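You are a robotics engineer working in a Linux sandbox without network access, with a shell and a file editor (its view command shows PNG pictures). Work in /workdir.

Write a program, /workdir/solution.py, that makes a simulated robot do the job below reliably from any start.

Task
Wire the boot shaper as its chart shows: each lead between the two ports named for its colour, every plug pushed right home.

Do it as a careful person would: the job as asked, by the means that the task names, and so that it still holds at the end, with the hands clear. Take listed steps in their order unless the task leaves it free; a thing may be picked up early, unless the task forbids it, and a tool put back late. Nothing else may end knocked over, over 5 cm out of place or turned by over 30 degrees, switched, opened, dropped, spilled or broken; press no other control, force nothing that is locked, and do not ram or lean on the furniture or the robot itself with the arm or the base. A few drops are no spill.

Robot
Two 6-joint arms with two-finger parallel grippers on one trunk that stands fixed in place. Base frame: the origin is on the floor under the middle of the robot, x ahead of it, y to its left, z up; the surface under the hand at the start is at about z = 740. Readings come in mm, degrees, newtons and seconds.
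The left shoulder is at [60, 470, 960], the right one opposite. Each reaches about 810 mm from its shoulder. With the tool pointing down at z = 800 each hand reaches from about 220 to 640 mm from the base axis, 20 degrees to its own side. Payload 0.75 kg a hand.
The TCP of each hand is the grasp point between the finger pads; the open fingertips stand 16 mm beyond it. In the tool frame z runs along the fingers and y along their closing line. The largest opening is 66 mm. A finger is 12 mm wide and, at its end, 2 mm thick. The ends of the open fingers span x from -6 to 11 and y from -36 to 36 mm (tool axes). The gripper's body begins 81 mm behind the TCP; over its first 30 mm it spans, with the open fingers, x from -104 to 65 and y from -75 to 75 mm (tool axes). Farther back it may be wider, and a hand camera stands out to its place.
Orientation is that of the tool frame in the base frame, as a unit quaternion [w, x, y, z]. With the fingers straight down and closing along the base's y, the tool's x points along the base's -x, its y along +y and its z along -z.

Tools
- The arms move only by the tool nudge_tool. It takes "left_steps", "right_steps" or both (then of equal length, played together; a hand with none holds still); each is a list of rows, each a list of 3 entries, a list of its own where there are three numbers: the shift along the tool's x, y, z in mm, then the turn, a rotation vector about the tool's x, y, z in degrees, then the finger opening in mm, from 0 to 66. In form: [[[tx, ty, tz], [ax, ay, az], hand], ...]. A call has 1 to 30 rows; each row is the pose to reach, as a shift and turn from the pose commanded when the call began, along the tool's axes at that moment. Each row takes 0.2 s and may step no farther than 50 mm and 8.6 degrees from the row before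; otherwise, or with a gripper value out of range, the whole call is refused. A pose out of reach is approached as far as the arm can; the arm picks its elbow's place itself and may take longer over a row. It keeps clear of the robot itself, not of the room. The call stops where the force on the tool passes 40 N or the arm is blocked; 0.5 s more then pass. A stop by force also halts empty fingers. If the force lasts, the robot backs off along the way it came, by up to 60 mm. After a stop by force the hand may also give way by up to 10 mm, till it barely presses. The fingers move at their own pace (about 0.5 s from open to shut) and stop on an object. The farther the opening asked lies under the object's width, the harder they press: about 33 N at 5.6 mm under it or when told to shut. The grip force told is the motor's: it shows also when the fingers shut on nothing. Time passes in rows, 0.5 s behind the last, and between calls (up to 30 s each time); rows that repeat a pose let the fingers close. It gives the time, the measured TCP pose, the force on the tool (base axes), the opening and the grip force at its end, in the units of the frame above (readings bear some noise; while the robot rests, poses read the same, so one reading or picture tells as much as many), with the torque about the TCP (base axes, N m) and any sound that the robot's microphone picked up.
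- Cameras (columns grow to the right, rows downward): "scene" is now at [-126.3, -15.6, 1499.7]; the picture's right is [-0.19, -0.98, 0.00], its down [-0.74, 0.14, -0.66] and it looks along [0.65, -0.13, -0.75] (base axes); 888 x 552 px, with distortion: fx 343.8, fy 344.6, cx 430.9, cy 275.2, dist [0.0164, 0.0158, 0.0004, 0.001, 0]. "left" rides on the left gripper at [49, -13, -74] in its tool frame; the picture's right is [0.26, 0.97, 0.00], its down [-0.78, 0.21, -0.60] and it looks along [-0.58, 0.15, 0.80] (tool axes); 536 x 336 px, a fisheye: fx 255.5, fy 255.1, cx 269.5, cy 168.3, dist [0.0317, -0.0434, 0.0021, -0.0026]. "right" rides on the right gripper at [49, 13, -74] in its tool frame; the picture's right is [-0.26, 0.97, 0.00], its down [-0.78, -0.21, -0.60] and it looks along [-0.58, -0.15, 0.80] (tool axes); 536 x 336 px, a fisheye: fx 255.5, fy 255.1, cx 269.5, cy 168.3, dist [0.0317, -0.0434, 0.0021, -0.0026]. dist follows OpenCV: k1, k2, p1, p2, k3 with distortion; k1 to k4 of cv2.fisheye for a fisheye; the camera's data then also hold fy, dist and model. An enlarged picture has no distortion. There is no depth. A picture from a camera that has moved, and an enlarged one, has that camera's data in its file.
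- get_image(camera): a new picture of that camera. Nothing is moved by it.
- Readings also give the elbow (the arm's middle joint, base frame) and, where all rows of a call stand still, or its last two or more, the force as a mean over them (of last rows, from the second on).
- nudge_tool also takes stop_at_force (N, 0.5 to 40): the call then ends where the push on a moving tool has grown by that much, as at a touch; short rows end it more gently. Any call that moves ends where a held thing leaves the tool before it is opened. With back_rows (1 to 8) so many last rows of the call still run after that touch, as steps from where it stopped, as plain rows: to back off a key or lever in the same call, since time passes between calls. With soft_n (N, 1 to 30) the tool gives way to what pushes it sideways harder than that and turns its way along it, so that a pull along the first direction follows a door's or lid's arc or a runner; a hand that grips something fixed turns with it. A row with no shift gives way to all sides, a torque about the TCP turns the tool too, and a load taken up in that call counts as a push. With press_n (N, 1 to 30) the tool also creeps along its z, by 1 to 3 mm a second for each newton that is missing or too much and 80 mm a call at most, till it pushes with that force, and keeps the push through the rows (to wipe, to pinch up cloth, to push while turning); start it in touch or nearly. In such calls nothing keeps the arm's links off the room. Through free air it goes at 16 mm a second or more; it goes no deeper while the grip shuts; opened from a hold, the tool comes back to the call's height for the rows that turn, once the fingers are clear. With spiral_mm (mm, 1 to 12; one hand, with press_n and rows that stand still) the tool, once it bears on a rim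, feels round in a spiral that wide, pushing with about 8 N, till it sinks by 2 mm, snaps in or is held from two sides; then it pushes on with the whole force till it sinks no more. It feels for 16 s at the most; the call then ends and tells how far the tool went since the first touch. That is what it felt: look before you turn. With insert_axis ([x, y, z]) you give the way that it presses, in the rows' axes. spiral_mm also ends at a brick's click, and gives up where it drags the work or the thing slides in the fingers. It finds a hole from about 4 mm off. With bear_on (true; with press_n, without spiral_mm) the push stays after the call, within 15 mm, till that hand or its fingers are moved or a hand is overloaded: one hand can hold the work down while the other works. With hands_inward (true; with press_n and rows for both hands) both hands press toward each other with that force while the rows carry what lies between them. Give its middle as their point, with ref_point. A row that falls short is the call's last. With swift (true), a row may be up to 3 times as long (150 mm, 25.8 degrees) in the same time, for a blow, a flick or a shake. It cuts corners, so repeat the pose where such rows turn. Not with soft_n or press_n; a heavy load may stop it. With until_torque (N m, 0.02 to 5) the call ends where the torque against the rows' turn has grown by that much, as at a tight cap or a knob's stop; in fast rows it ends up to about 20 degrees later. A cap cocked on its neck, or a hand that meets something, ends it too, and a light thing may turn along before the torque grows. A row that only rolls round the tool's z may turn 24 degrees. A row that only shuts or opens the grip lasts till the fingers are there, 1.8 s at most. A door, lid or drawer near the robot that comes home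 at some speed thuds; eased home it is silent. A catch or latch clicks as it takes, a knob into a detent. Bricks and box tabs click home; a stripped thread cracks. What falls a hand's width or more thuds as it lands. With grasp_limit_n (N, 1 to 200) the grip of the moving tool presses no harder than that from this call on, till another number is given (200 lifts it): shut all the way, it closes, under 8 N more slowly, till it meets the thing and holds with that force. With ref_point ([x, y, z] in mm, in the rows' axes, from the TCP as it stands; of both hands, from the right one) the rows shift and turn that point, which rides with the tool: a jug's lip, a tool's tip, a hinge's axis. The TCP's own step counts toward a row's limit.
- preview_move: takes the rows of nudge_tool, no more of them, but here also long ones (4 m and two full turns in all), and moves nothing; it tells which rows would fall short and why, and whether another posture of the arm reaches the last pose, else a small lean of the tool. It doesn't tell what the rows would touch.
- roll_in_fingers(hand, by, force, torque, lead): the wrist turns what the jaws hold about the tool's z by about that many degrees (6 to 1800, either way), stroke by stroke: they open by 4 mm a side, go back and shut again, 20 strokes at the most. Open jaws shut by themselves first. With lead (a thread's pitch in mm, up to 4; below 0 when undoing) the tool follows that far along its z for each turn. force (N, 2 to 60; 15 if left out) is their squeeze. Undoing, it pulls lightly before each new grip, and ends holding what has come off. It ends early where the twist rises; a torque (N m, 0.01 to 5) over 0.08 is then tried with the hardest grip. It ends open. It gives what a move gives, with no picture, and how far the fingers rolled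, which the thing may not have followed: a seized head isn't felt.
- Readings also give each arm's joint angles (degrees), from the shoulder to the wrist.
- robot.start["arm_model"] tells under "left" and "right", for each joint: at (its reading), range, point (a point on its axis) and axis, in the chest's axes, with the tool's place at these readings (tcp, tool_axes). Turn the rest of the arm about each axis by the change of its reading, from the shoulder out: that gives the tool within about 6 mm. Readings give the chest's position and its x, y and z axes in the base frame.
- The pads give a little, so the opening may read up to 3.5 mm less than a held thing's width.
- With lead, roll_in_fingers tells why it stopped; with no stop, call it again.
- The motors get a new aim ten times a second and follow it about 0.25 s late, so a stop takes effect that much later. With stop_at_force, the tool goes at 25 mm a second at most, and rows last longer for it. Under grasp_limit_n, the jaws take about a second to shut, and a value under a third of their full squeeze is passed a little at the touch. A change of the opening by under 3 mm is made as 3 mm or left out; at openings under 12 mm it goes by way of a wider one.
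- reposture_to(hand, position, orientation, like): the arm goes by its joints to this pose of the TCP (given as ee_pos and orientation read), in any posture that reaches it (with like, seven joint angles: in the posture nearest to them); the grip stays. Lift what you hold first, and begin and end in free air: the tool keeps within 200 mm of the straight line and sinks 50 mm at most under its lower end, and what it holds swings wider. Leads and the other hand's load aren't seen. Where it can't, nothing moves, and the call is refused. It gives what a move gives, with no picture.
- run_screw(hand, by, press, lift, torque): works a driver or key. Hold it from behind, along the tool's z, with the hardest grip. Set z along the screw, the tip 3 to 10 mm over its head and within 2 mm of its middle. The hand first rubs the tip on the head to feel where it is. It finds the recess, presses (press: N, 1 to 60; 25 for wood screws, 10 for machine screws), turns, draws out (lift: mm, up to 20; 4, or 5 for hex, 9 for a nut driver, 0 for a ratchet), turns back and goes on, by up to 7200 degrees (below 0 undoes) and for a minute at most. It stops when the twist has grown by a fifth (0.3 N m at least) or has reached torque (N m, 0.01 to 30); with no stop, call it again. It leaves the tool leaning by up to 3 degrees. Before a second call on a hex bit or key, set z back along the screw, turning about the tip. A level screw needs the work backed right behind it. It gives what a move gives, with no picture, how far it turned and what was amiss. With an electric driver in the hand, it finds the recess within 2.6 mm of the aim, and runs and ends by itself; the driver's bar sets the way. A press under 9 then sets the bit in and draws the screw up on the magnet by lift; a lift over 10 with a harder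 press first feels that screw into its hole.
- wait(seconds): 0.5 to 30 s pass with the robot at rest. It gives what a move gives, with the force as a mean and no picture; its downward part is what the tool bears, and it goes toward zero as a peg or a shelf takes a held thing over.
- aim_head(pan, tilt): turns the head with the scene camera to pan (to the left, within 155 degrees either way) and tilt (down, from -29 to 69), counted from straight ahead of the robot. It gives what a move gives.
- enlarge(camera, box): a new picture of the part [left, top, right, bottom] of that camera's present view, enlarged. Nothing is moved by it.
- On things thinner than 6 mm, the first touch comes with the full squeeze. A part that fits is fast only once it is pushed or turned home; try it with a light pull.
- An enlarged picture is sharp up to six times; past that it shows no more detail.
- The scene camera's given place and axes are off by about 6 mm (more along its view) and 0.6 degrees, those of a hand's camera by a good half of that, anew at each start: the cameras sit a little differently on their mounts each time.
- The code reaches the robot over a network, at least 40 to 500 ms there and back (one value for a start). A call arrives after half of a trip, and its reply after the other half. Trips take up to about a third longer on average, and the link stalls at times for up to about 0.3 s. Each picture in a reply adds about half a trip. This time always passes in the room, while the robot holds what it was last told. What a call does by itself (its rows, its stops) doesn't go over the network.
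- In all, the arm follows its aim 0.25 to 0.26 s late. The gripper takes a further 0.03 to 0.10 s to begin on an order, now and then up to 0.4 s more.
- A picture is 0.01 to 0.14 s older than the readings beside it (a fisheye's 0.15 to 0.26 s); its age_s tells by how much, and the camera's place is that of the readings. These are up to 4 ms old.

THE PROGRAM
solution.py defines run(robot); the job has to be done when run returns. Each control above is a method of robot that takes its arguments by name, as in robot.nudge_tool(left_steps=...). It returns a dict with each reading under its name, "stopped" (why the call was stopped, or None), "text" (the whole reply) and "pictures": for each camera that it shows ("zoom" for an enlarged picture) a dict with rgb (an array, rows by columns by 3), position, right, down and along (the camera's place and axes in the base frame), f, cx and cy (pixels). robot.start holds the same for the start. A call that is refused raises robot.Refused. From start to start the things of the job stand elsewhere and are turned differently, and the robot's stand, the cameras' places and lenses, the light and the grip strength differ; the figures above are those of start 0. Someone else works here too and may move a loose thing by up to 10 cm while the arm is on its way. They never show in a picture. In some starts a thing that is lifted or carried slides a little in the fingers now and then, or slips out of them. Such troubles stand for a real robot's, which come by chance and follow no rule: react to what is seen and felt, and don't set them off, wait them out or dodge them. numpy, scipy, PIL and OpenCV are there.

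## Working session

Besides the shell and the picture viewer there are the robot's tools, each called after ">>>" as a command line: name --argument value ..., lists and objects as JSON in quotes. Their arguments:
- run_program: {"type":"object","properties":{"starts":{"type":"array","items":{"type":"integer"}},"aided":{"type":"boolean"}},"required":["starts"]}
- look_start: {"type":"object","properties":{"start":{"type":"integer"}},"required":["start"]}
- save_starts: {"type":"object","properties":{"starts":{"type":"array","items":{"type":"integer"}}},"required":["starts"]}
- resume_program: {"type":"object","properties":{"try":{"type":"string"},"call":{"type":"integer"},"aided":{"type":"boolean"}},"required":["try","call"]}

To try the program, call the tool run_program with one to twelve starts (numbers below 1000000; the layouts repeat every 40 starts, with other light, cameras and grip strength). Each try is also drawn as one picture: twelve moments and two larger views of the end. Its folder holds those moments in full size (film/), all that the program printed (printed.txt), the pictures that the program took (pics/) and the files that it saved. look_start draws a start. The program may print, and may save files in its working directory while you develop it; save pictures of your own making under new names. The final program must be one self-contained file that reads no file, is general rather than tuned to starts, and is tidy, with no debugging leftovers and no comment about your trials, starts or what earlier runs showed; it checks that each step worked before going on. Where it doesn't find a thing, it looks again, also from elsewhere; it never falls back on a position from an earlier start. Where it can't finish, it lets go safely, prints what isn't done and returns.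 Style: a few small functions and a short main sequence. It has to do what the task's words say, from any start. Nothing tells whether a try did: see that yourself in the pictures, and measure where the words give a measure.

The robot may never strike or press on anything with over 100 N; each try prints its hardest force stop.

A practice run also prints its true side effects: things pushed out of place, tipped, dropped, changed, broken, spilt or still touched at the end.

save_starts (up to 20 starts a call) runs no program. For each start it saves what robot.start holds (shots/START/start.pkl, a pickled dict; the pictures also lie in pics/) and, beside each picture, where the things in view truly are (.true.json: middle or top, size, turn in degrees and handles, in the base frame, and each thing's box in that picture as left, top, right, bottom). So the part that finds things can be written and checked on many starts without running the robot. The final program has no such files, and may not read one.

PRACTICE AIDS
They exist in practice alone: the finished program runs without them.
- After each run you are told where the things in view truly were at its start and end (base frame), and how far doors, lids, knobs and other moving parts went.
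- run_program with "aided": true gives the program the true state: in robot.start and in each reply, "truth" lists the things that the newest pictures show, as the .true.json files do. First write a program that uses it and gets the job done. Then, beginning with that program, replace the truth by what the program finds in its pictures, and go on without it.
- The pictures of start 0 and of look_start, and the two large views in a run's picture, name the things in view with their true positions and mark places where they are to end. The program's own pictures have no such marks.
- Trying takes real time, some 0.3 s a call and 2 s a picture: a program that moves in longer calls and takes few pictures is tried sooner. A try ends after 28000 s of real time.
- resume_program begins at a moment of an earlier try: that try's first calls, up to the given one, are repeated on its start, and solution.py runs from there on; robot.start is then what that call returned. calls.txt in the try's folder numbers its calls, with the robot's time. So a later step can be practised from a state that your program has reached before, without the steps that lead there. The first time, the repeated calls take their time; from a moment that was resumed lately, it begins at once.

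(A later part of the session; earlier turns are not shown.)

```bash
cd /workdir && ls && ls src dev && wc -l src/*.py
```

```text
dev
mk.sh
mont.py
pics
runs
shots
solution.py
src
start0
stats.py
tmp
dev:
base.py
cam.py
cat.py
fr.py
fr2.py
fr3.py
head.py
kin.py
mv.py
t1.py
t10.py
t11.py
t12.py
t13.py
t14.py
t2.py
t3.py
t4.py
t5.py
t6.py
t7.py
t8.py
t9.py
viz.py
x1.py
x2.py
x3.py
x4.py
x5.py
x_common.py
x_pick.py

src:
10_geometry.py
20_fit.py
30_seeing.py
40_arm.py
   96 src/10_geometry.py
  159 src/20_fit.py
   68 src/30_seeing.py
  115 src/40_arm.py
  438 total
```

```bash
cd /workdir && cat src/10_geometry.py src/20_fit.py
```

```text
"""Wires the boot shaper: five leads, ten plugs, each pushed home in the port that the chart names.

Lengths are in mm. The rig's frame has its origin on the bench under the controller's START port.
A plug's frame has its origin in the middle of its body, x along the pin and z out of its upper face.
"""
from itertools import pairwise, product

import cv2
import numpy as np
from scipy import ndimage
from scipy.spatial.transform import Rotation

BENCH = 740.0
DECK = 43.0
UP = np.array([0.0, 0.0, 1.0])
HANDS = ("left", "right")

PORTS = {"LEFT FORM HEAT": (-3, 293), "LEFT FORM PROBE": (-3, 237), "HEAT L": (0, 113), "PROBE L": (0, 56.5),
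         "START": (0, 0), "PROBE R": (0, -56.5), "HEAT R": (0, -113), "RIGHT FORM PROBE": (-3, -237),
         "RIGHT FORM HEAT": (-3, -293), "START SWITCH OUT": (-190, 0)}
CHART = {"red": ("LEFT FORM HEAT", "HEAT L"), "green": ("LEFT FORM PROBE", "PROBE L"),
         "black": ("START SWITCH OUT", "START"), "yellow": ("RIGHT FORM PROBE", "PROBE R"),
         "blue": ("RIGHT FORM HEAT", "HEAT R")}
WIDTH = {"red": 15.0, "blue": 15.0, "green": 12.0, "yellow": 12.0, "black": 12.0}
PIN = {"red": 30.0, "blue": 30.0, "green": 14.0, "yellow": 14.0, "black": 14.0}
HALF_BODY = 14.0
DISC_RADIUS = 12.5

# The rig's solid parts as (x from, x to, y from, y to, height): controller, its display, the chart, the switch and
# its button; then on either side a form's base, its boot and the end of the bench, where other things are kept.
SOLIDS = [(-37, 85, -145, 145, 41), (60, 90, -145, 145, 90), (165, 300, -215, 215, 330), (-280, -169, -30, 30, 41),
          (-266, -224, -21, 21, 68)]
SOLIDS += [(x0, x1, *sorted((side * y0, side * y1)), top) for side in (-1, 1)
           for x0, x1, y0, y1, top in ((-41, 149, 204, 325, 41), (62, 155, 205, 420, 245), (-400, 300, 540, 900, 130))]
PLATFORM_EDGE, PLATFORM_TOP = 183.0, 838.0


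# ---------------------------------------------------------------- geometry

def unit(v):
    return np.asarray(v, float) / np.linalg.norm(v)


def turn(vector):
    """Rotation matrix of a rotation vector in degrees."""
    return Rotation.from_rotvec(np.asarray(vector, float), degrees=True).as_matrix()


def turn_vector(R):
    return Rotation.from_matrix(R).as_rotvec(degrees=True)


def angle(a, b):
    return np.degrees(np.arccos(np.clip(unit(a) @ unit(b), -1, 1)))


def heading(degrees):
    return np.array([np.cos(np.radians(degrees)), np.sin(np.radians(degrees)), 0.0])


def axes(x, z):
    """The frame with this x axis whose z axis comes nearest to z."""
    x = unit(x)
    y = unit(np.cross(z, x))
    return np.column_stack([x, y, np.cross(x, y)])


class Pose:
    def __init__(self, p=(0, 0, 0), R=np.eye(3)):
        self.p, self.R = np.array(p, float), np.array(R, float)

    def __call__(self, points):
        return self.p + np.asarray(points, float) @ self.R.T

    def __matmul__(self, other):
        return Pose(self(other.p), self.R @ other.R)

    @property
    def inv(self):
        return Pose(-self.p @ self.R, self.R.T)

    def shifted(self, by):
        return Pose(self.p + by, self.R)




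def level(pose):
    """The pose of a plug laid flat."""
    return Pose(pose.p, axes(pose.R[:, 0] * [1, 1, 0], UP))


def clearance(points, boxes):
    """How far each point stays outside all boxes, which are given as pairs of corners."""
    points = np.asarray(points)[..., None, :]
    return np.maximum(boxes[:, 0] - points, points - boxes[:, 1]).max(-1).min(-1)
# ---------------------------------------------------------------- pictures and outline fitting

class View:
    """A picture with its camera."""

    def __init__(self, picture):
        u, _, v = np.linalg.svd(np.column_stack([picture["right"], picture["down"], picture["along"]]))
        self.pose = Pose(picture["position"], u @ v)
        self.rgb = np.asarray(picture["rgb"], np.float32)
        self.f = np.array([picture["f"], picture.get("fy", picture["f"])])
        self.centre = np.array([picture["cx"], picture["cy"]])
        self.dist = np.asarray(picture.get("dist", np.zeros(5)), float)
        self.fisheye = picture.get("model") == "fisheye"

    def project(self, points):
        c = self.pose.inv(points)
        k = self.dist
        if self.fisheye:
            r = np.hypot(c[..., 0], c[..., 1]) + 1e-9
            a = np.minimum(np.arctan2(r, c[..., 2]), 1.5)
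            xy = c[..., :2] * (a * np.polyval(np.r_[k[3::-1], 1], a * a) / r)[..., None]
        else:
            xy = c[..., :2] / np.maximum(c[..., 2:], 1e-3)
            x, y = xy[..., 0], xy[..., 1]
            r2 = x * x + y * y
            tangential = np.stack([2 * k[2] * x * y + k[3] * (r2 + 2 * x * x), k[2] * (r2 + 2 * y * y) + 2 * k[3] * x * y], -1)
            xy = xy * np.polyval([k[4], k[1], k[0], 1], r2)[..., None] + tangential
        return xy * self.f + self.centre

    def shows(self, uv, margin=1):
        size = np.array(self.rgb.shape[1::-1])
        return np.all((uv >= margin) & (uv <= size - 1 - margin), -1)

    def sample(self, uv):
        uv = np.clip(uv, -10, 5000).astype(np.float32)
        return cv2.remap(self.rgb, uv[..., 0], uv[..., 1], cv2.INTER_CUBIC, borderMode=cv2.BORDER_REPLICATE).clip(0, 255)


def tint(rgb, colour):
    """How much of this colour the pixels have, in grey levels."""
    r, g, b = np.moveaxis(rgb, -1, 0)
    return {"red": r - np.maximum(g, b) - np.maximum(g - b, 0), "green": g - np.maximum(r, b),
            "blue": b - np.maximum(r, g), "yellow": np.minimum(r, g) - b, "black": -(r + g + b) / 3}[colour]


def lathe(*profile):
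    a = np.linspace(0, 2 * np.pi, 32, endpoint=False)
    return np.array([(x, r * np.cos(t), r * np.sin(t)) for x, r in profile for t in a])


def plug_shape(colour):
    """Convex parts of a plug, each with the colour that tells it from its ground (None for metal)."""
    corner, half, tip = 2.5, WIDTH[colour] / 2, HALF_BODY + PIN[colour]
    ball = np.array([unit(v) for v in product((0, 0.3, 0.6, 1), repeat=3) if max(v) == 1]) * corner
    body = np.vstack([(ball + np.array([HALF_BODY, half, half]) - corner) * s for s in product((-1, 1), repeat=3)])
    radius, blunt = (3.15, 1.7) if PIN[colour] > 20 else (1.7, 0.7)
    return [(body, colour), (lathe((HALF_BODY, radius), (tip - 2, radius), (tip, blunt)), None),
            (lathe((-HALF_BODY, 4.0), (-HALF_BODY - 10, 2.6)), "black")]


def finger_shape(gap, length=30.0):
    """The last stretch of both fingers in the tool's frame."""
    wedge = [(3.2 + s * (5.1 + flare * d), gap / 2 + y + swell * d, 16 - d) for s in (-1, 1) for d in (0, length)
             for y, flare, swell in ((0.0, 0.31, 0.07), (3.3, 0.18, 0.5))]
    return [(np.array(wedge) * [1, s, 1], "black") for s in (-1, 1)]


DISC = [(lathe((0, DISC_RADIUS), (0, DISC_RADIUS))[:32] @ turn([0, 90, 0]).T, "black")]


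def hull(view, points):
    uv = view.project(points).astype(np.float32)
    order = cv2.convexHull(uv, clockwise=False, returnPoints=False).ravel()
    return order, uv[order]


def outline(view, shape, pose, hiding=()):
    """Points on the shape's visible outline (shape's frame), their normals in the picture and their parts."""
    hulls = [hull(view, pose(part)) for part, _ in shape]
    covers = [uv for _, uv in hulls] + [hull(view, part)[1] for part in hiding]
    rows = []
    for k, (order, uv) in enumerate(hulls):
        corners = shape[k][0][np.r_[order, order[0]]]
        sides = np.roll(uv, -1, 0) - uv
        length = np.linalg.norm(sides, axis=1) + 1e-9
        ends = np.r_[0, np.cumsum(length)]
        for s in np.linspace(0, ends[-1], 110, endpoint=False):
            i = np.searchsorted(ends, s, side="right") - 1
            t = (s - ends[i]) / length[i]
            at = uv[i] + t * sides[i]
            if all(cv2.pointPolygonTest(c, (float(at[0]), float(at[1])), True) < -1.5 for j, c in enumerate(covers) if j != k):
                rows.append(np.r_[corners[i] + t * (corners[i + 1] - corners[i]), sides[i, ::-1] * [1, -1] / length[i], k])
    rows = np.array(rows).reshape(-1, 6)
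    rows = rows[view.shows(view.project(pose(rows[:, :3])), 3)]
    return rows[:, :3], rows[:, 3:5], rows[:, 5].astype(int)


def edge_profiles(view, uv, normals, colours, offsets):
    """Edge strength, 0 to 1, along each normal."""
    along = normals[:, ::-1] * [1, -1]
    line = uv[:, None] + offsets[:, None] * normals[:, None]
    rgb = sum(view.sample(line + s * along[:, None]) for s in (-1.5, 0, 1.5)) / 3
    level = ndimage.gaussian_filter1d(rgb.max(2), 4, axis=1) + 25
    slope = np.zeros(line.shape[:2])
    for colour in set(colours):
        rows = np.array([c == colour for c in colours])
        fall = -ndimage.gaussian_filter1d(tint(rgb[rows], colour or "black"), 1.6, axis=1, order=1)
        slope[rows] = np.maximum(fall, 0) if colour else np.abs(fall)
    slope /= level
    return slope / (ndimage.maximum_filter1d(slope, 9, axis=1) + 0.008)


def moved(pose, step):
    return pose @ Pose(step[:3], turn(step[3:]))


def fit(view, shape, guess, spread, hiding=(), keep=None):
    """Moves the shape, within about spread (shifts and turns in its frame), onto the picture's edges.

    Returns its pose and, for each part, the share of its outline that lies on an edge.
    """
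    spread = np.asarray(spread, float)
    state, shares = np.zeros(6), np.zeros(len(shape))
    random = np.random.default_rng(0)
    for starts, reach, blurs in ((150, 70, (8, 5, 3, 2, 1.2)), (20, 16, (3, 2, 1.2)), (1, 8, (1.2, 0.8))):
        pose = moved(guess, state * spread)
        points, normals, parts = outline(view, shape, pose, hiding)
        if keep is not None:
            kept = keep(points)
            points, normals, parts = points[kept], normals[kept], parts[kept]
        if len(points) < 12:
            return guess, np.zeros(len(shape))
        uv = view.project(pose(points))
        J = np.column_stack([((view.project(moved(guess, (state + 0.01 * e) * spread)(points)) - uv) * normals).sum(1) * 100
                             for e in np.eye(6)])
        offsets = np.arange(-reach, reach + 0.1, 0.5)
        strength = edge_profiles(view, uv, normals, [shape[k][1] for k in parts], offsets)
        index = np.arange(len(points))
        steps = random.normal(size=(starts, 6)) * random.random((starts, 1)) * (1.3 if reach > 20 else 0.2)
        steps[0] = 0

        def cell(steps):
            return np.clip(np.round((steps @ J.T + reach) * 2).astype(int), 0, len(offsets) - 1)

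        for blur in blurs:
            mass = ndimage.gaussian_filter1d(strength ** 3, 2 * blur, axis=1, mode="constant") + 1e-6
            aim = ndimage.gaussian_filter1d(strength ** 3 * offsets, 2 * blur, axis=1, mode="constant") / mass
            for _ in range(5):
                at = cell(steps)
                weight = mass[index, at] / blur
                normal = np.einsum("sk,ki,kj->sij", weight, J, J, optimize=True) + np.eye(6)
                steps = np.linalg.solve(normal, ((weight * aim[index, at]) @ J - state)[..., None])[..., 0]
        found = ndimage.maximum_filter1d(strength, 3, axis=1)[index, cell(steps)]
        best = np.argmax((found ** 2).sum(1) - 1.5 * ((state + steps) ** 2).sum(1))
        state = state + steps[best]
        shares = np.array([(found[best][parts == k] > 0.5).sum() / max((parts == k).sum(), 1) for k in range(len(shape))])
    return moved(guess, state * spread), shares
```

```bash
cd /workdir && cat src/30_seeing.py src/40_arm.py; cat mk.sh dev/x_common.py dev/x_pick.py dev/x2.py
```

```text
# ---------------------------------------------------------------- finding the rig and the plugs

def match_rig(view, guess, spread, ports, samples=20000):
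    """Searches round guess for the rig's pose that lays these ports on dark discs.

    Returns the pose and each disc's contrast. The search turns the rig about the first port.
    """
    grey = np.log(ndimage.gaussian_filter(view.rgb.mean(2), 0.7) + 8)
    middles = np.array([(*PORTS[name], DECK) for name in ports])
    rings = np.array([radius * heading(a) for radius in (8, 17) for a in range(0, 360, 60)])
    points = (middles[:, None] - middles[0] + rings).reshape(-1, 3)
    pivot, random = guess @ Pose(middles[0]), np.random.default_rng(0)
    states = random.normal(size=(samples, 6))
    for stir in (0.15, 0.08, 0.04, 0.02, 0.0):
        steps = states * spread
        uv = view.project(pivot(steps[:, None, :3] + points @ turn(steps[:, 3:]).transpose(0, 2, 1)))
        seen = ndimage.map_coordinates(grey, [uv[..., 1], uv[..., 0]], order=1, mode="nearest")
        inner, outer = np.moveaxis(np.sort(seen.reshape(len(states), -1, 2, 6)), 2, 0)
        contrast = (outer[..., 1:4].mean(-1) - inner[..., 3:].mean(-1)) * (outer[..., 1] > inner[..., 4])
        contrast *= view.shows(uv).reshape(len(states), -1, 12).all(-1)
        best = np.argsort(0.02 * (states ** 2).sum(1) - np.tanh(2 * contrast).sum(1))[:100]
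        found = moved(pivot, steps[best[0]]) @ Pose(-middles[0]), contrast[best[0]]
        states = np.vstack([states[best], np.repeat(states[best], 30, 0) + stir * random.normal(size=(3000, 6))])
    return found


def strength(rgb, colour):
    """How plainly each pixel has this colour, whatever the light."""
    top = rgb.max(-1) + 20
    return -0.6 * np.log(top) - np.ptp(rgb, axis=-1) / top if colour == "black" else tint(rgb, colour) / top


def top_view(view, low, high, z):
    """The picture as a map of the plane at height z, a pixel to a millimetre, with x down its rows."""
    x, y = np.meshgrid(np.arange(low[0], high[0]), np.arange(low[1], high[1]), indexing="ij")
    return ndimage.gaussian_filter(view.sample(view.project(np.dstack([x, y, np.full(x.shape, z)]))), (1, 1, 0))


def spot_plugs(view, colour, low, high, z):
    """Poses of what looks like a lying plug of this colour at height z, the likeliest first."""
    rgb = top_view(view, low, high, z)
    paint, dark = strength(rgb, colour), strength(rgb, "black")
    paint = np.maximum(paint - np.median(paint), 0)
    core = cv2.erode(paint, cv2.getStructuringElement(cv2.MORPH_ELLIPSE, (8, 8)))
    core = ndimage.gaussian_filter(core - ndimage.grey_opening(core, 27), 2.5)
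    peaks = np.argwhere((core == ndimage.maximum_filter(core, 15)) & (core > 0.06))
    shifts = np.array(list(product(range(-6, 7, 2), repeat=2)))
    turns = np.array([turn(UP * a)[:2, :2].T for a in range(0, 360, 6)])
    flank, spots = WIDTH[colour] / 2 + 7, []

    def probe(image, xs, ys):
        at = (peak + shifts)[:, None, None] + np.array(list(product(xs, ys)), float) @ turns
        return ndimage.map_coordinates(image, np.moveaxis(at, -1, 0), order=1, mode="nearest")

    for peak in peaks:
        body = probe(paint, (-10, -4, 4, 10), (-3.5, 0, 3.5))
        sides = [np.median(probe(paint, (-12, 0, 12), (s * flank,)), -1) for s in (-1, 1)]
        ground = (sides[0] + sides[1] + probe(paint, (21,), (-5, 5)).mean(-1)) / 3
        relief = probe(dark, (-18, -21), (0,)).mean(-1) - probe(dark, (18, 21), (-2, 2)).mean(-1)
        cable = probe(paint, (-29,), (-4, -2, 0, 2, 4)).max(-1) - probe(paint, (31,), (-4, -2, 0, 2, 4)).max(-1)
        score = ((body.mean(-1) + body.min(-1)) / 2 - ground) * (1 + np.clip(relief, -0.3, 0.3) + cable)
        i, j = np.unravel_index(score.argmax(), score.shape)
        spots.append((score[i, j], Pose([*(peak + shifts[i] + low), z], turn(UP * 6 * j))))
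    spots.sort(key=lambda spot: -spot[0])
    return [(score, pose) for k, (score, pose) in enumerate(spots)
            if score > 0.15 and all(np.linalg.norm(pose.p - other.p) > 16 for _, other in spots[:k])]


# ---------------------------------------------------------------- the arms

SHOULDERS = {"left": np.array([60.0, 470.0, 960.0]), "right": np.array([60.0, -470.0, 960.0])}
UPPER_ARM, FOREARM, HAND_LENGTH = np.array([59.55, 0.0, 300.0]), 300.0, 199.8
JOINT_RANGES = np.array([(-170, 170), (-95, 66), (25, 160), (-168, 168), (14, 118), (-168, 168)])
JOINT_PLAY = np.array([0.12, 1.1, 0.28, 0.1, 0.2, 0.1])


def about(axis, degrees):
    c, s, R = np.cos(np.radians(degrees)), np.sin(np.radians(degrees)), np.eye(3)
    i, j = (axis + 1) % 3, (axis + 2) % 3
    R[i, i], R[i, j], R[j, i], R[j, j] = c, -s, s, c
    return R


def forward(hand, q):
    upper = about(2, q[0]) @ about(1, q[1])
    fore = upper @ about(1, q[2] - 90)
    R = fore @ about(0, q[3]) @ about(1, q[4]) @ about(0, q[5]) @ about(1, 90)
    return Pose(SHOULDERS[hand] + upper @ UPPER_ARM + FOREARM * fore[:, 0] + HAND_LENGTH * R[:, 2], R)


def inverse(hand, pose):
    """Joint angles for a tool pose, elbow up and wrist bent one way; None out of reach."""
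    x, y, z = pose.p - HAND_LENGTH * pose.R[:, 2] - SHOULDERS[hand]
    out, upper = np.hypot(x, y), np.linalg.norm(UPPER_ARM)
    span = np.hypot(out, z)
    cosine = (upper ** 2 + span ** 2 - FOREARM ** 2) / (2 * upper * span)
    if abs(cosine) > 1:
        return None
    lean = np.arctan2(out, z) - np.arccos(cosine)
    waist, shoulder, fore = np.degrees([np.arctan2(y, x), lean - np.arctan2(UPPER_ARM[0], UPPER_ARM[2]),
                                        np.arctan2(out - upper * np.sin(lean), z - upper * np.cos(lean))])
    M = (about(2, waist) @ about(1, fore - 90)).T @ pose.R @ about(1, -90)
    wrist = np.degrees([np.arctan2(M[1, 0], -M[2, 0]), np.arccos(np.clip(M[0, 0], -1, 1)), np.arctan2(M[0, 1], M[0, 2])])
    return np.r_[waist, shoulder, fore - shoulder, wrist]


def between(a, b, t):
    return Pose(a.p + t * (b.p - a.p), a.R @ turn(t * turn_vector(a.R.T @ b.R)))


def rows_between(hand, a, b, step):
    """Joint angles from a to b, so close that the tool goes at most step mm and 8 degrees each time."""
    for count in range(1, 400):
        rows = np.linspace(a, b, count + 1)
        poses = (forward(hand, q) for q in rows)
        if all(np.linalg.norm(n.p - m.p) < step and np.trace(m.R.T @ n.R) > 2.981 for m, n in pairwise(poses)):
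            break
    return list(rows[1:])


class Arm:
    """One arm. Each joint trails its command through friction, so moves lead it by the lag last seen."""

    def __init__(self, robot, hand):
        self.robot, self.hand = robot, hand
        self.read(robot.start)
        self.aim, self.opening = self.joints, self.gap
        self.lag = np.array([-JOINT_PLAY, JOINT_PLAY])

    def read(self, reply):
        w, x, y, z = reply[self.hand + "_orientation"]
        self.pose = Pose(reply[self.hand + "_ee_pos"], Rotation.from_quat([x, y, z, w]).as_matrix())
        self.joints = inverse(self.hand, self.pose)
        self.gap = reply[self.hand + "_finger_gap"]
        self.force = np.array(reply[self.hand + "_contact_force"])
        self.reply = reply

    def command(self, aims, step=40.0, **options):
        """Plays joint commands in rows of at most step mm. False if a call was stopped."""
        rows = [row for a, b in zip([self.aim, *aims], aims) for row in rows_between(self.hand, a, b, step)]
        rows += rows[-1:] * 2
        for first in range(0, len(rows), 30):
            origin = forward(self.hand, self.aim).inv
            poses = [origin @ forward(self.hand, q) for q in rows[first:first + 30]]
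            steps = [[pose.p.tolist(), turn_vector(pose.R).tolist(), float(self.opening)] for pose in poses]
            self.read(self.robot.nudge_tool(**{self.hand + "_steps": steps}, **options))
            if self.reply["stopped"]:
                self.aim = self.joints
                return False
            self.aim = rows[first:first + 30][-1]
        return True

    def follow(self, route, step=40.0, learn=True, **options):
        """Moves through these joint angles."""
        aims, last, lead = [], self.joints, self.aim - self.joints
        for q in route:
            way = np.sign(q - last) * (np.abs(q - last) > 0.06)
            lead = np.select([way < 0, way > 0], self.lag, lead)
            aims.append(q + lead)
            last, before = q, last
        if not self.command(aims, step, **options):
            return False
        if learn:
            for side, sign in enumerate((-1, 1)):
                seen = np.clip(self.aim - self.joints, sign * JOINT_PLAY - 0.8, sign * JOINT_PLAY + 0.8)
                self.lag[side] += 0.7 * (way == sign) * (seen - self.lag[side])
        return True

    def glide(self, goal, step=20.0, **options):
        """Moves the tool straight to goal."""
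        count = int(np.linalg.norm(goal.p - self.pose.p) / step) + 1
        route = [inverse(self.hand, between(self.pose, goal, t)) for t in np.linspace(0, 1, count + 1)[1:]]
        return all(q is not None for q in route) and self.follow(route, **options)

    def grip(self, opening):
        self.opening = opening
        return self.command([self.aim])

    def look(self, box=None):
        reply = self.robot.enlarge(camera=self.hand, box=box) if box else self.robot.get_image(camera=self.hand)
        return View(reply["pictures"]["zoom" if box else self.hand])
#!/bin/bash
# experiment build: library + helpers + experiment
cat src/[1-8]*.py dev/x_common.py "$@" > solution.py

import pickle
np.set_printoptions(precision=2,suppress=True,linewidth=200)
def show(a,tag,goal=None):
    extra=[l for l in a.reply['text'].split('\n') if not l.startswith(('t:','left','right','chest','head'))]
    print(tag,a.reply['t'],'at',a.pose.p,'err',None if goal is None else (a.pose.p-goal.p,turn_vector(a.pose.R@goal.R.T)),'lag',a.aim-a.joints,'F',a.force,'gap',a.gap,extra or '',a.reply['stopped'] or '')
def save(v,name,items=()):
    pickle.dump(v.__dict__|{'pose':(v.pose.p,v.pose.R)},open(name+'.vw','wb'))
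    im=(255*(v.rgb[...,::-1]/255)**.7).astype(np.uint8).copy()
    for shape,pose,col in items:
        for q in v.project(pose(outline(v,shape,pose)[0]))[::2]: cv2.circle(im,(int(q[0]*16),int(q[1]*16)),12,col,-1,cv2.LINE_AA,4)
    cv2.imwrite('x_'+name+'.png',im)
def truth(a,name):
    return [(x['centre'],x['yaw'],x.get('tilt'),x['foot_top_z']) for x in a.robot.get_image(camera=a.hand)['truth'] if x['name']==name]
def held(th):
    th=np.radians(th); return axes([np.sin(th),0,np.cos(th)],[np.cos(th),0,-np.sin(th)])
def wide(v,shape,G,spread,hid=()):
    return max((fit(v,shape,G@Pose((dx,dy,0)),spread,hid) for dx in(-12,0,12) for dy in(-8,0,8)),key=lambda r:r[1].sum())
BOX=[160,0,400,260]
def pick(a,col,c,u,F):
    H=Pose(F,held(55)); H=H@Pose((5,0,-8))    # plug in tool
    P=Pose(c,axes(u,UP))
    for k,hgt in enumerate((45,20)):
        g=(P@H.inv).shifted(UP*hgt); a.opening=36; a.follow([inverse(a.hand,g)]); show(a,'above',g)
        v=a.look(BOX); P,sh=wide(v,plug_shape(col),P,[5,4,4,2,3,5]); print('plug',P.p,P.R[:,0],sh); save(v,f'{col}_p{k}',[(plug_shape(col),P,(255,255,0))])
    P=Pose(P.p,axes(P.R[:,0]*[1,1,0],UP))
    g=P@H.inv; a.glide(g.shifted(UP*8)); show(a,'near',g.shifted(UP*8)); a.glide(g,step=4); show(a,'down',g)
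    a.grip(0); show(a,'grip',g); a.glide(g.shifted(UP*70)); show(a,'up',g.shifted(UP*70))
    v=a.look(BOX); P,sh=fit(v,plug_shape(col),a.pose@H,[3,1,3,2,3,2]); H2=a.pose.inv@P; print('held',(H.inv@H2).p,turn_vector(H.R.T@H2.R),sh); save(v,f'{col}_h',[(plug_shape(col),P,(255,255,0))])
    return H2
def run(robot):
    a=Arm(robot,'left')
    g=Pose((300,400,950),axes([-1,0,0],-UP)); a.follow([inverse('left',g)])
    print(robot.preview_move(left_steps=[[[0,0,0],[0,0,0],66],[[0,0,900],[0,0,0],66]]))
    v=a.look([100,0,460,226]); F,sh=fit(v,finger_shape(66),a.pose,[3,3,3,.3,.3,.3],keep=lambda P:P[:,2]>-12); F=(a.pose.inv@F).p
    for col,c,u,port,az in [('red',[389,343,747],[-.25,.97,0],[532.5,227,791],5),('black',[258,271,746],[0,1,0],[531.5,-60,792],-15)]:
        H=pick(a,col,c,u,F); L=14+PIN[col]
        D=Pose(port)
        def goal(h,off=(0,0)): return Pose(D([*off,h+L]),axes(-D.R[:,2],-heading(az)))@H.inv
        def see(tag):
            v=a.look(BOX); P,s2=fit(v,plug_shape(col),a.pose@H,[1.5,1,1.5,1,3,1]); D2,sh=fit(v,DISC,D,[3,3,3,2,2,.1],[P(p) for p,_ in plug_shape(col)])
            d=(a.pose@H).inv@P; print('   ',tag,'disc',D2.p,sh,'plug',d.p,turn_vector(d.R),s2,'tip',D2.inv(P([L,0,0])),'face',D2.inv(P([14,0,0])))
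            save(v,f'{col}_{tag}',[(plug_shape(col),P,(255,255,0)),(DISC,D2,(0,0,255))]); return D2,a.pose.inv@P
        a.follow([inverse('left',goal(70).shifted([-50,0,0]))]); a.glide(goal(20))
        for n,off in enumerate([(0,0),(2.5,0),(0,2.5)]):
            D,H=see(f'{n}a'); a.glide(goal(7,off),step=5); D,H=see(f'{n}b'); a.glide(goal(3,off),step=5); see(f'{n}c'); show(a,'pre')
            a.command([a.aim],press_n=18,spiral_mm=4,insert_axis=H.R[:,0].tolist()); show(a,'spiral'); see(f'{n}d'); print(truth(a,col+' plug')[0])
            robot.wait(seconds=1)
            a.aim=a.joints; a.command([a.aim]); show(a,'still')
            if n<2:
                a.glide(a.pose.shifted(UP*(PIN[col]+25)),step=8); show(a,'out'); 
                a.read(robot.reposture_to(hand='left',position=goal(30).p.tolist(),orientation=np.roll(Rotation.from_matrix(goal(30).R).as_quat(),1).tolist())); a.aim=inverse('left',goal(30)); show(a,'repost',goal(30))
                a.glide(goal(16))
        a.grip(30); show(a,'open'); v=a.look(BOX); save(v,f'{col}_o')
        a.glide(a.pose.shifted(-a.pose.R[:,2]*50)); v=a.look(BOX); save(v,f'{col}_r');print(truth(a,col+' plug')[0])
        a.glide(a.pose.shifted([-50,0,60]))
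```

View /workdir/start0/pics/000_scene.png

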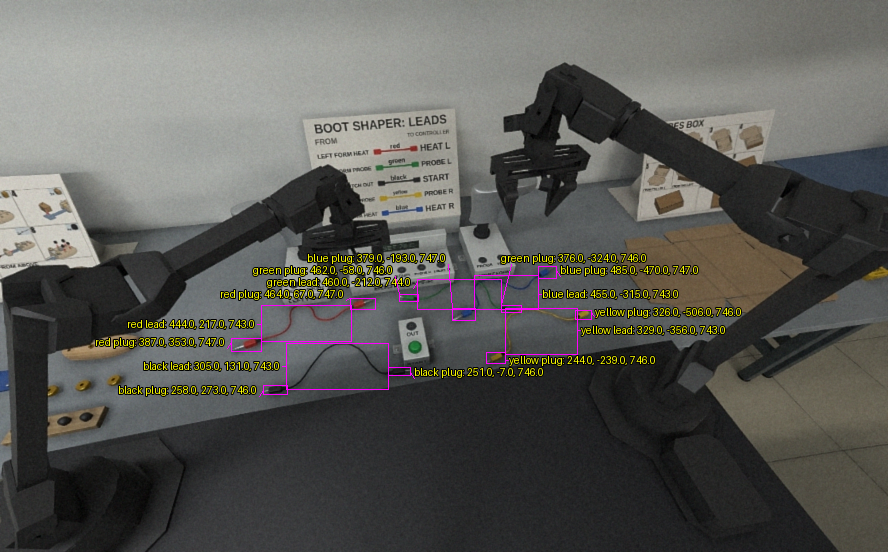

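```bash
cd /workdir && cat dev/viz.py dev/t14.py dev/cat.py; ls runs; ls runs/013*; cat shots/0/pics/000_scene.true.json | head -c 4500; cat dev/x5.py
```

```text
import glob,pickle,json
for _f in sorted(glob.glob('/workdir/src/[1-8]*.py')): exec(compile(open(_f).read(),_f,'exec'))
np.set_printoptions(precision=2,suppress=True,linewidth=170)
def loadv(f):
    if f.endswith('.pkl'): return View(list(pickle.load(open(f,'rb'))['pictures'].values())[0])
    p=json.load(open(f[:-4]+'.json')); p['rgb']=cv2.imread(f)[...,::-1]; return View(p)
def draw(v,items,scale=2,gamma=.6,im=None):
    if im is None: im=cv2.resize((255*(v.rgb[...,::-1]/255)**gamma).astype(np.uint8),None,fx=scale,fy=scale,interpolation=cv2.INTER_CUBIC)
    for shape,pose,hid,col in items:
        P,n,k=outline(v,shape,pose,hid)
        for q in (v.project(pose(P))+.5)*scale-.5: cv2.circle(im,(int(q[0]*16),int(q[1]*16)),16,col,-1,cv2.LINE_AA,4)
    return im
def grid(ims,n,out,H=None):
    if H: ims=[cv2.resize(i,(int(i.shape[1]*H/i.shape[0]),H),interpolation=cv2.INTER_AREA) for i in ims]
    h=max(i.shape[0] for i in ims); ims=[np.pad(i,((0,h-i.shape[0]),(0,0),(0,0))) for i in ims]
    rows=[np.hstack(ims[i:i+n]) for i in range(0,len(ims),n)]; W=max(r.shape[1] for r in rows)
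    cv2.imwrite(out,np.vstack([np.pad(r,((0,0),(0,W-r.shape[1]),(0,0))) for r in rows]))
def tool(r,h):
    q=r[h+'_orientation']; return Pose(r[h+'_ee_pos'],Rotation.from_quat([q[1],q[2],q[3],q[0]]).as_matrix())
def loadw(f):
    v=View.__new__(View); v.__dict__=pickle.load(open(f,'rb')); v.pose=Pose(*v.pose); return v
exec(open('dev/viz.py').read())
rigs=pickle.load(open('tmp/rigs2.pkl','rb')); G={c:[] for c in CHART}
for s in range(40):
    v=loadv(f'shots/{s}/pics/000_scene.png'); rig=Pose(*rigs[s])
    tr=json.load(open(f'shots/{s}/pics/000_scene.true.json')); tr=tr if isinstance(tr,list) else tr['things']
    o=[]
    for col in CHART:
        T=[np.array(x['centre']) for x in tr if x['name']==col+' plug']
        sp=spot_plugs(v,col,(180,int(rig.p[1])-540),(int(rig.p[0])+60,int(rig.p[1])+530),746)
        good=[];bad=[];flip=0
        for sc,P in sp:
            d=[np.linalg.norm((P([(PIN[col]-10)/2,0,0])-x)[:2]) for x in T]
            if d and min(d)<24:
                k=int(np.argmin(d)); oth=T[1-k] if len(T)>1 else None
                good.append(sc); flip+=oth is not None and (T[k]-oth)@P.R[:,0]<0
            else: bad.append((round(float(sc),2),*rig.inv(P.p)[:2].astype(int).tolist()))
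        bad=[b for b in bad if not((b[1]>-30 and col=='black') or (abs(b[2])<30 and b[1]<-130))]
        G[col]+=good[:2]
        if flip or len(good)!=len(T) or (bad and bad[0][0]>.2): o.append(f"{col[:3]} {np.round(good,2)} of {len(T)}{' FLIP'*int(flip)} {bad[:2]}")
    if o: print(s,' | '.join(o))
for c in G: print(c,np.percentile(G[c],[0,5,50,100]))
import sys,cv2,numpy as np
out=sys.argv[1]; n=int(sys.argv[2]); H=int(sys.argv[3]); fs=sys.argv[4:]
ims=[]
for f in fs:
    im=cv2.imread(f); im=cv2.resize(im,(int(im.shape[1]*H/im.shape[0]),H),interpolation=cv2.INTER_AREA if im.shape[0]>H else cv2.INTER_CUBIC)
    cv2.putText(im,f.split('/')[-1][:-4],(5,18),0,.55,(255,0,255),1); ims.append(im)
rows=[np.hstack(ims[i:i+n]) for i in range(0,len(ims),n)]
W=max(r.shape[1] for r in rows)
cv2.imwrite(out,np.vstack([np.pad(r,((0,0),(0,W-r.shape[1]),(0,0))) for r in rows]))
002_start1
004_start0
005_start0
005_start1
006_start0
007_start0
008_start0
009_start0
010_start1
010_start22
010_start7
011_start0
012_start0
013_start0
calls.txt
film
film.png
h0.pose
h0.vw
h1.pose
h1.vw
h2.pose
h2.vw
h3.pose
h3.vw
pics
printed.txt
solution.py
x_h0.png
x_h1.png
x_h2.png
x_h3.png
{"time_s": 0.0, "things": [{"name": "red lead", "centre": [444.0, 217.0, 743.0], "corners": [[456.0, 98.0, 747.0], [395.0, 322.0, 747.0], [395.0, 322.0, 747.0], [456.0, 98.0, 747.0]], "top_z": 748.0, "box": [261, 305, 351, 341]}, {"name": "red plug", "centre": [387.0, 353.0, 747.0], "size": [15.0, 15.0, 68.0], "yaw": -83.0, "tilt": 90, "foot_top_z": [740.0, 755.0], "box": [231, 338, 261, 351]}, {"name": "red plug", "centre": [464.0, 67.0, 747.0], "size": [15.0, 15.0, 68.0], "yaw": -72.0, "tilt": 90, "foot_top_z": [740.0, 755.0], "box": [350, 298, 375, 309]}, {"name": "green lead", "centre": [460.0, -212.0, 744.0], "corners":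 [[455.0, -81.0, 746.0], [455.0, -81.0, 746.0], [383.0, -301.0, 746.0], [467.0, -274.0, 745.0]], "top_z": 746.0, "box": [417, 279, 501, 309]}, {"name": "green plug", "centre": [462.0, -58.0, 746.0], "size": [12.0, 12.0, 52.0], "yaw": 117.0, "tilt": 90, "foot_top_z": [740.0, 752.0], "box": [399, 294, 418, 301]}, {"name": "green plug", "centre": [376.0, -324.0, 746.0], "size": [12.0, 12.0, 52.0], "yaw": 0.0, "tilt": 90, "foot_top_z": [740.0, 752.0], "box": [501, 305, 521, 312]}, {"name": "black lead", "centre": [305.0, 131.0, 743.0], "corners": [[327.0, 82.0, 742.0], [339.0, 169.0, 742.0], [257.0, 249.0, 746.0], [252.0, 17.0, 746.0]], "top_z": 746.0, "box": [286, 343, 388, 389]}, {"name": "black plug", "centre": [258.0, 273.0, 746.0], "size": [12.0, 12.0, 52.0], "yaw": -17.0, "tilt": 90, "foot_top_z": [740.0, 752.0], "box": [263, 385, 287, 394]}, {"name": "black plug", "centre": [251.0, -7.0, 746.0], "size": [12.0, 12.0, 52.0], "yaw": -166.0, "tilt": 90, "foot_top_z": [740.0, 752.0], "box": [388, 367, 410, 375]}, {"name": "yellow lead", "centre": [329.0, -356.0, 743.0], "corners": [[319.0, -483.0, 746.0], [342.0, -300.0, 742.0], [251.0, -262.0, 746.0], [319.0, -483.0, 746.0]], "top_z": 746.0, "box": [505, 308, 577, 354]}, {"name": "yellow plug", "centre": [244.0, -239.0, 746.0], "size": [12.0, 12.0, 52.0], "yaw": 1.0, "tilt": 90, "foot_top_z": [740.0, 752.0], "box": [486, 352, 505, 363]}, {"name": "yellow plug", "centre": [326.0, -506.0, 746.0], "size": [12.0, 12.0, 52.0], "yaw": -146.0, "tilt": 90, "foot_top_z": [740.0, 752.0], "box": [575, 310, 591, 319]}, {"name": "blue lead", "centre": [455.0, -315.0, 743.0], "corners": [[473.0, -440.0, 747.0], [466.0, -248.0, 742.0], [391.0, -223.0, 747.0], [473.0, -440.0, 747.0]], "top_z": 748.0, "box": [474, 275, 538, 309]}, {"name":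 "blue plug", "centre": [379.0, -193.0, 747.0], "size": [15.0, 15.0, 68.0], "yaw": -38.0, "tilt": 90, "foot_top_z": [740.0, 755.0], "box": [452, 308, 475, 320]}, {"name": "blue plug", "centre": [485.0, -470.0, 747.0], "size": [15.0, 15.0, 68.0], "yaw": -82.0, "tilt": 90, "foot_top_z": [740.0, 755.0], "box": [538, 266, 556, 278]}]}def run(robot):
    a=Arm(robot,'left'); b=Arm(robot,'right'); a.opening=20
    b.follow([inverse('right',Pose((300,-480,1050),axes([-1,0,0],-UP)))])
    robot.aim_head(pan=0,tilt=50)
    def shot(n):
        v=View(robot.get_image(camera='scene')['pictures']['scene']); c=v.project(a.pose([0,0,-70])); r=v.f[0]*170/np.linalg.norm(a.pose.p-v.pose.p)
        z=View(robot.enlarge(camera='scene',box=[int(c[0]-r),int(c[1]-r),int(c[0]+r),int(c[1]+r)])['pictures']['zoom']); save(z,n); pickle.dump((a.pose.p,a.pose.R),open(n+'.pose','wb'))
    cam=robot.start['pictures']['scene']['position']
    c=np.array([430,120,1000.]); d=unit(c-cam); side=unit(np.cross(UP,d))
    for n,R in enumerate([axes(-d,-side),axes(np.cross(d,side),-side),axes(-np.cross(d,side),-side),axes(-d,-UP)]):
        g=Pose(c+70*R[:,2],R); q=inverse('left',g); print(n,q)
        if q is None or abs(q[3])>165 or abs(q[5])>165: continue
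        a.follow([q]); show(a,n,g); shot(f'h{n}')
    for p in[(230,300,760),(215,300,760),(200,300,760),(230,100,760),(230,480,760),(260,300,760)]:
        g=Pose(p,axes([0,1,0],UP)@held(55).T); a.follow([inverse('left',Pose((330,p[1],860),g.R))])
        rel=forward('left',a.aim).inv@g; print(p,robot.preview_move(left_steps=[[rel.p.tolist(),turn_vector(rel.R).tolist(),20]])['text'][:300])
```

```bash
cd /workdir && cat dev/t8.py; ls runs/010_start7 runs/010_start7/pics runs/012_start0 runs/011_start0; cat runs/010_start7/solution.py | tail -30
```

```text
exec(open('dev/viz.py').read())
import sys
ims=[]
for s in map(int,sys.argv[1:]):
    v=loadv(f'shots/{s}/pics/000_scene.png')
    X,Y=np.meshgrid(np.arange(680,150,-1.6),np.arange(640,-620,-1.6),indexing='ij')
    im=v.sample(v.project(np.dstack([X,Y,np.full(X.shape,747)])))
    im=(255*(im[...,::-1]/255)**.8).astype(np.uint8).copy(); cv2.putText(im,str(s),(5,20),0,.7,(255,0,255),2); ims.append(im)
grid(ims,2,'tmp/a.png')
runs/010_start7:
calls.txt
film
film.png
log.pkl
pics
printed.txt
solution.py

runs/010_start7/pics:
000_left.json
000_left.png
000_right.json
000_right.png
000_scene.json
000_scene.png

runs/011_start0:
calls.txt
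film
film.png
log.pkl
pics
printed.txt
solution.py

runs/012_start0:
calls.txt
film
film.png
log.pkl
pics
printed.txt
solution.py
def show(a,tag,goal=None):
    extra=[l for l in a.reply['text'].split('\n') if not l.startswith(('t:','left','right','chest','head'))]
    print(tag,a.reply['t'],'at',a.pose.p,'err',None if goal is None else (a.pose.p-goal.p,turn_vector(a.pose.R@goal.R.T)),'lag',a.aim-a.joints,'F',a.force,'gap',a.gap,extra or '',a.reply['stopped'] or '')
def save(v,name,items=()):
    pickle.dump(v.__dict__|{'pose':(v.pose.p,v.pose.R)},open(name+'.vw','wb'))
    im=(255*(v.rgb[...,::-1]/255)**.7).astype(np.uint8).copy()
    for shape,pose,col in items:
        for q in v.project(pose(outline(v,shape,pose)[0]))[::2]: cv2.circle(im,(int(q[0]*16),int(q[1]*16)),12,col,-1,cv2.LINE_AA,4)
    cv2.imwrite('x_'+name+'.png',im)
def truth(a,name):
    return [(x['centre'],x['yaw'],x.get('tilt'),x['foot_top_z']) for x in a.robot.get_image(camera=a.hand)['truth'] if x['name']==name]
def held(th):
    th=np.radians(th); return axes([np.sin(th),0,np.cos(th)],[np.cos(th),0,-np.sin(th)])
def wide(v,shape,G,spread,hid=()):
    return max((fit(v,shape,G@Pose((dx,dy,0)),spread,hid) for dx in(-12,0,12) for dy in(-8,0,8)),key=lambda r:r[1].sum())
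BOX=[160,0,400,260]
def run(robot):
    LOG=[]; rng=np.random.default_rng(1)
    for h,s in(('left',1),('right',-1)):
        a=Arm(robot,h); a.opening=0
        def rec(tag): LOG.append((h,tag,a.aim.copy(),a.joints.copy(),{k:v for k,v in a.reply.items() if k not in('pictures','truth')}))
        a.follow([inverse(h,Pose((300,400*s,950),axes([-1,0,0],-UP)))]); rec('park')
        for n,(p,az) in enumerate([((520,240*s,900),5*s),((520,20*s,900),-15*s)]):
            g=Pose(p,axes(-UP,-heading(az)))@Pose(R=held(55)).inv
            a.follow([inverse(h,g)]); rec('go')
            for k in range(24):
                a.command([inverse(h,g@Pose(rng.normal(size=3)*5,turn(rng.normal(size=3)*.5)))]); rec(f'r{n}')
                if k%6==5: a.read(robot.wait(seconds=2)); rec(f'w{n}')
        a.follow([inverse(h,Pose((300,400*s,950),axes([-1,0,0],-UP)))]); rec('park')
    pickle.dump(LOG,open('log.pkl','wb'))
```

```bash
cd /workdir && python dev/t8.py 0 3 7 12 19 22 && python -c "
import cv2; print(cv2.imread('tmp/a.png').shape)"
```

```text
(996, 1576, 3)
```

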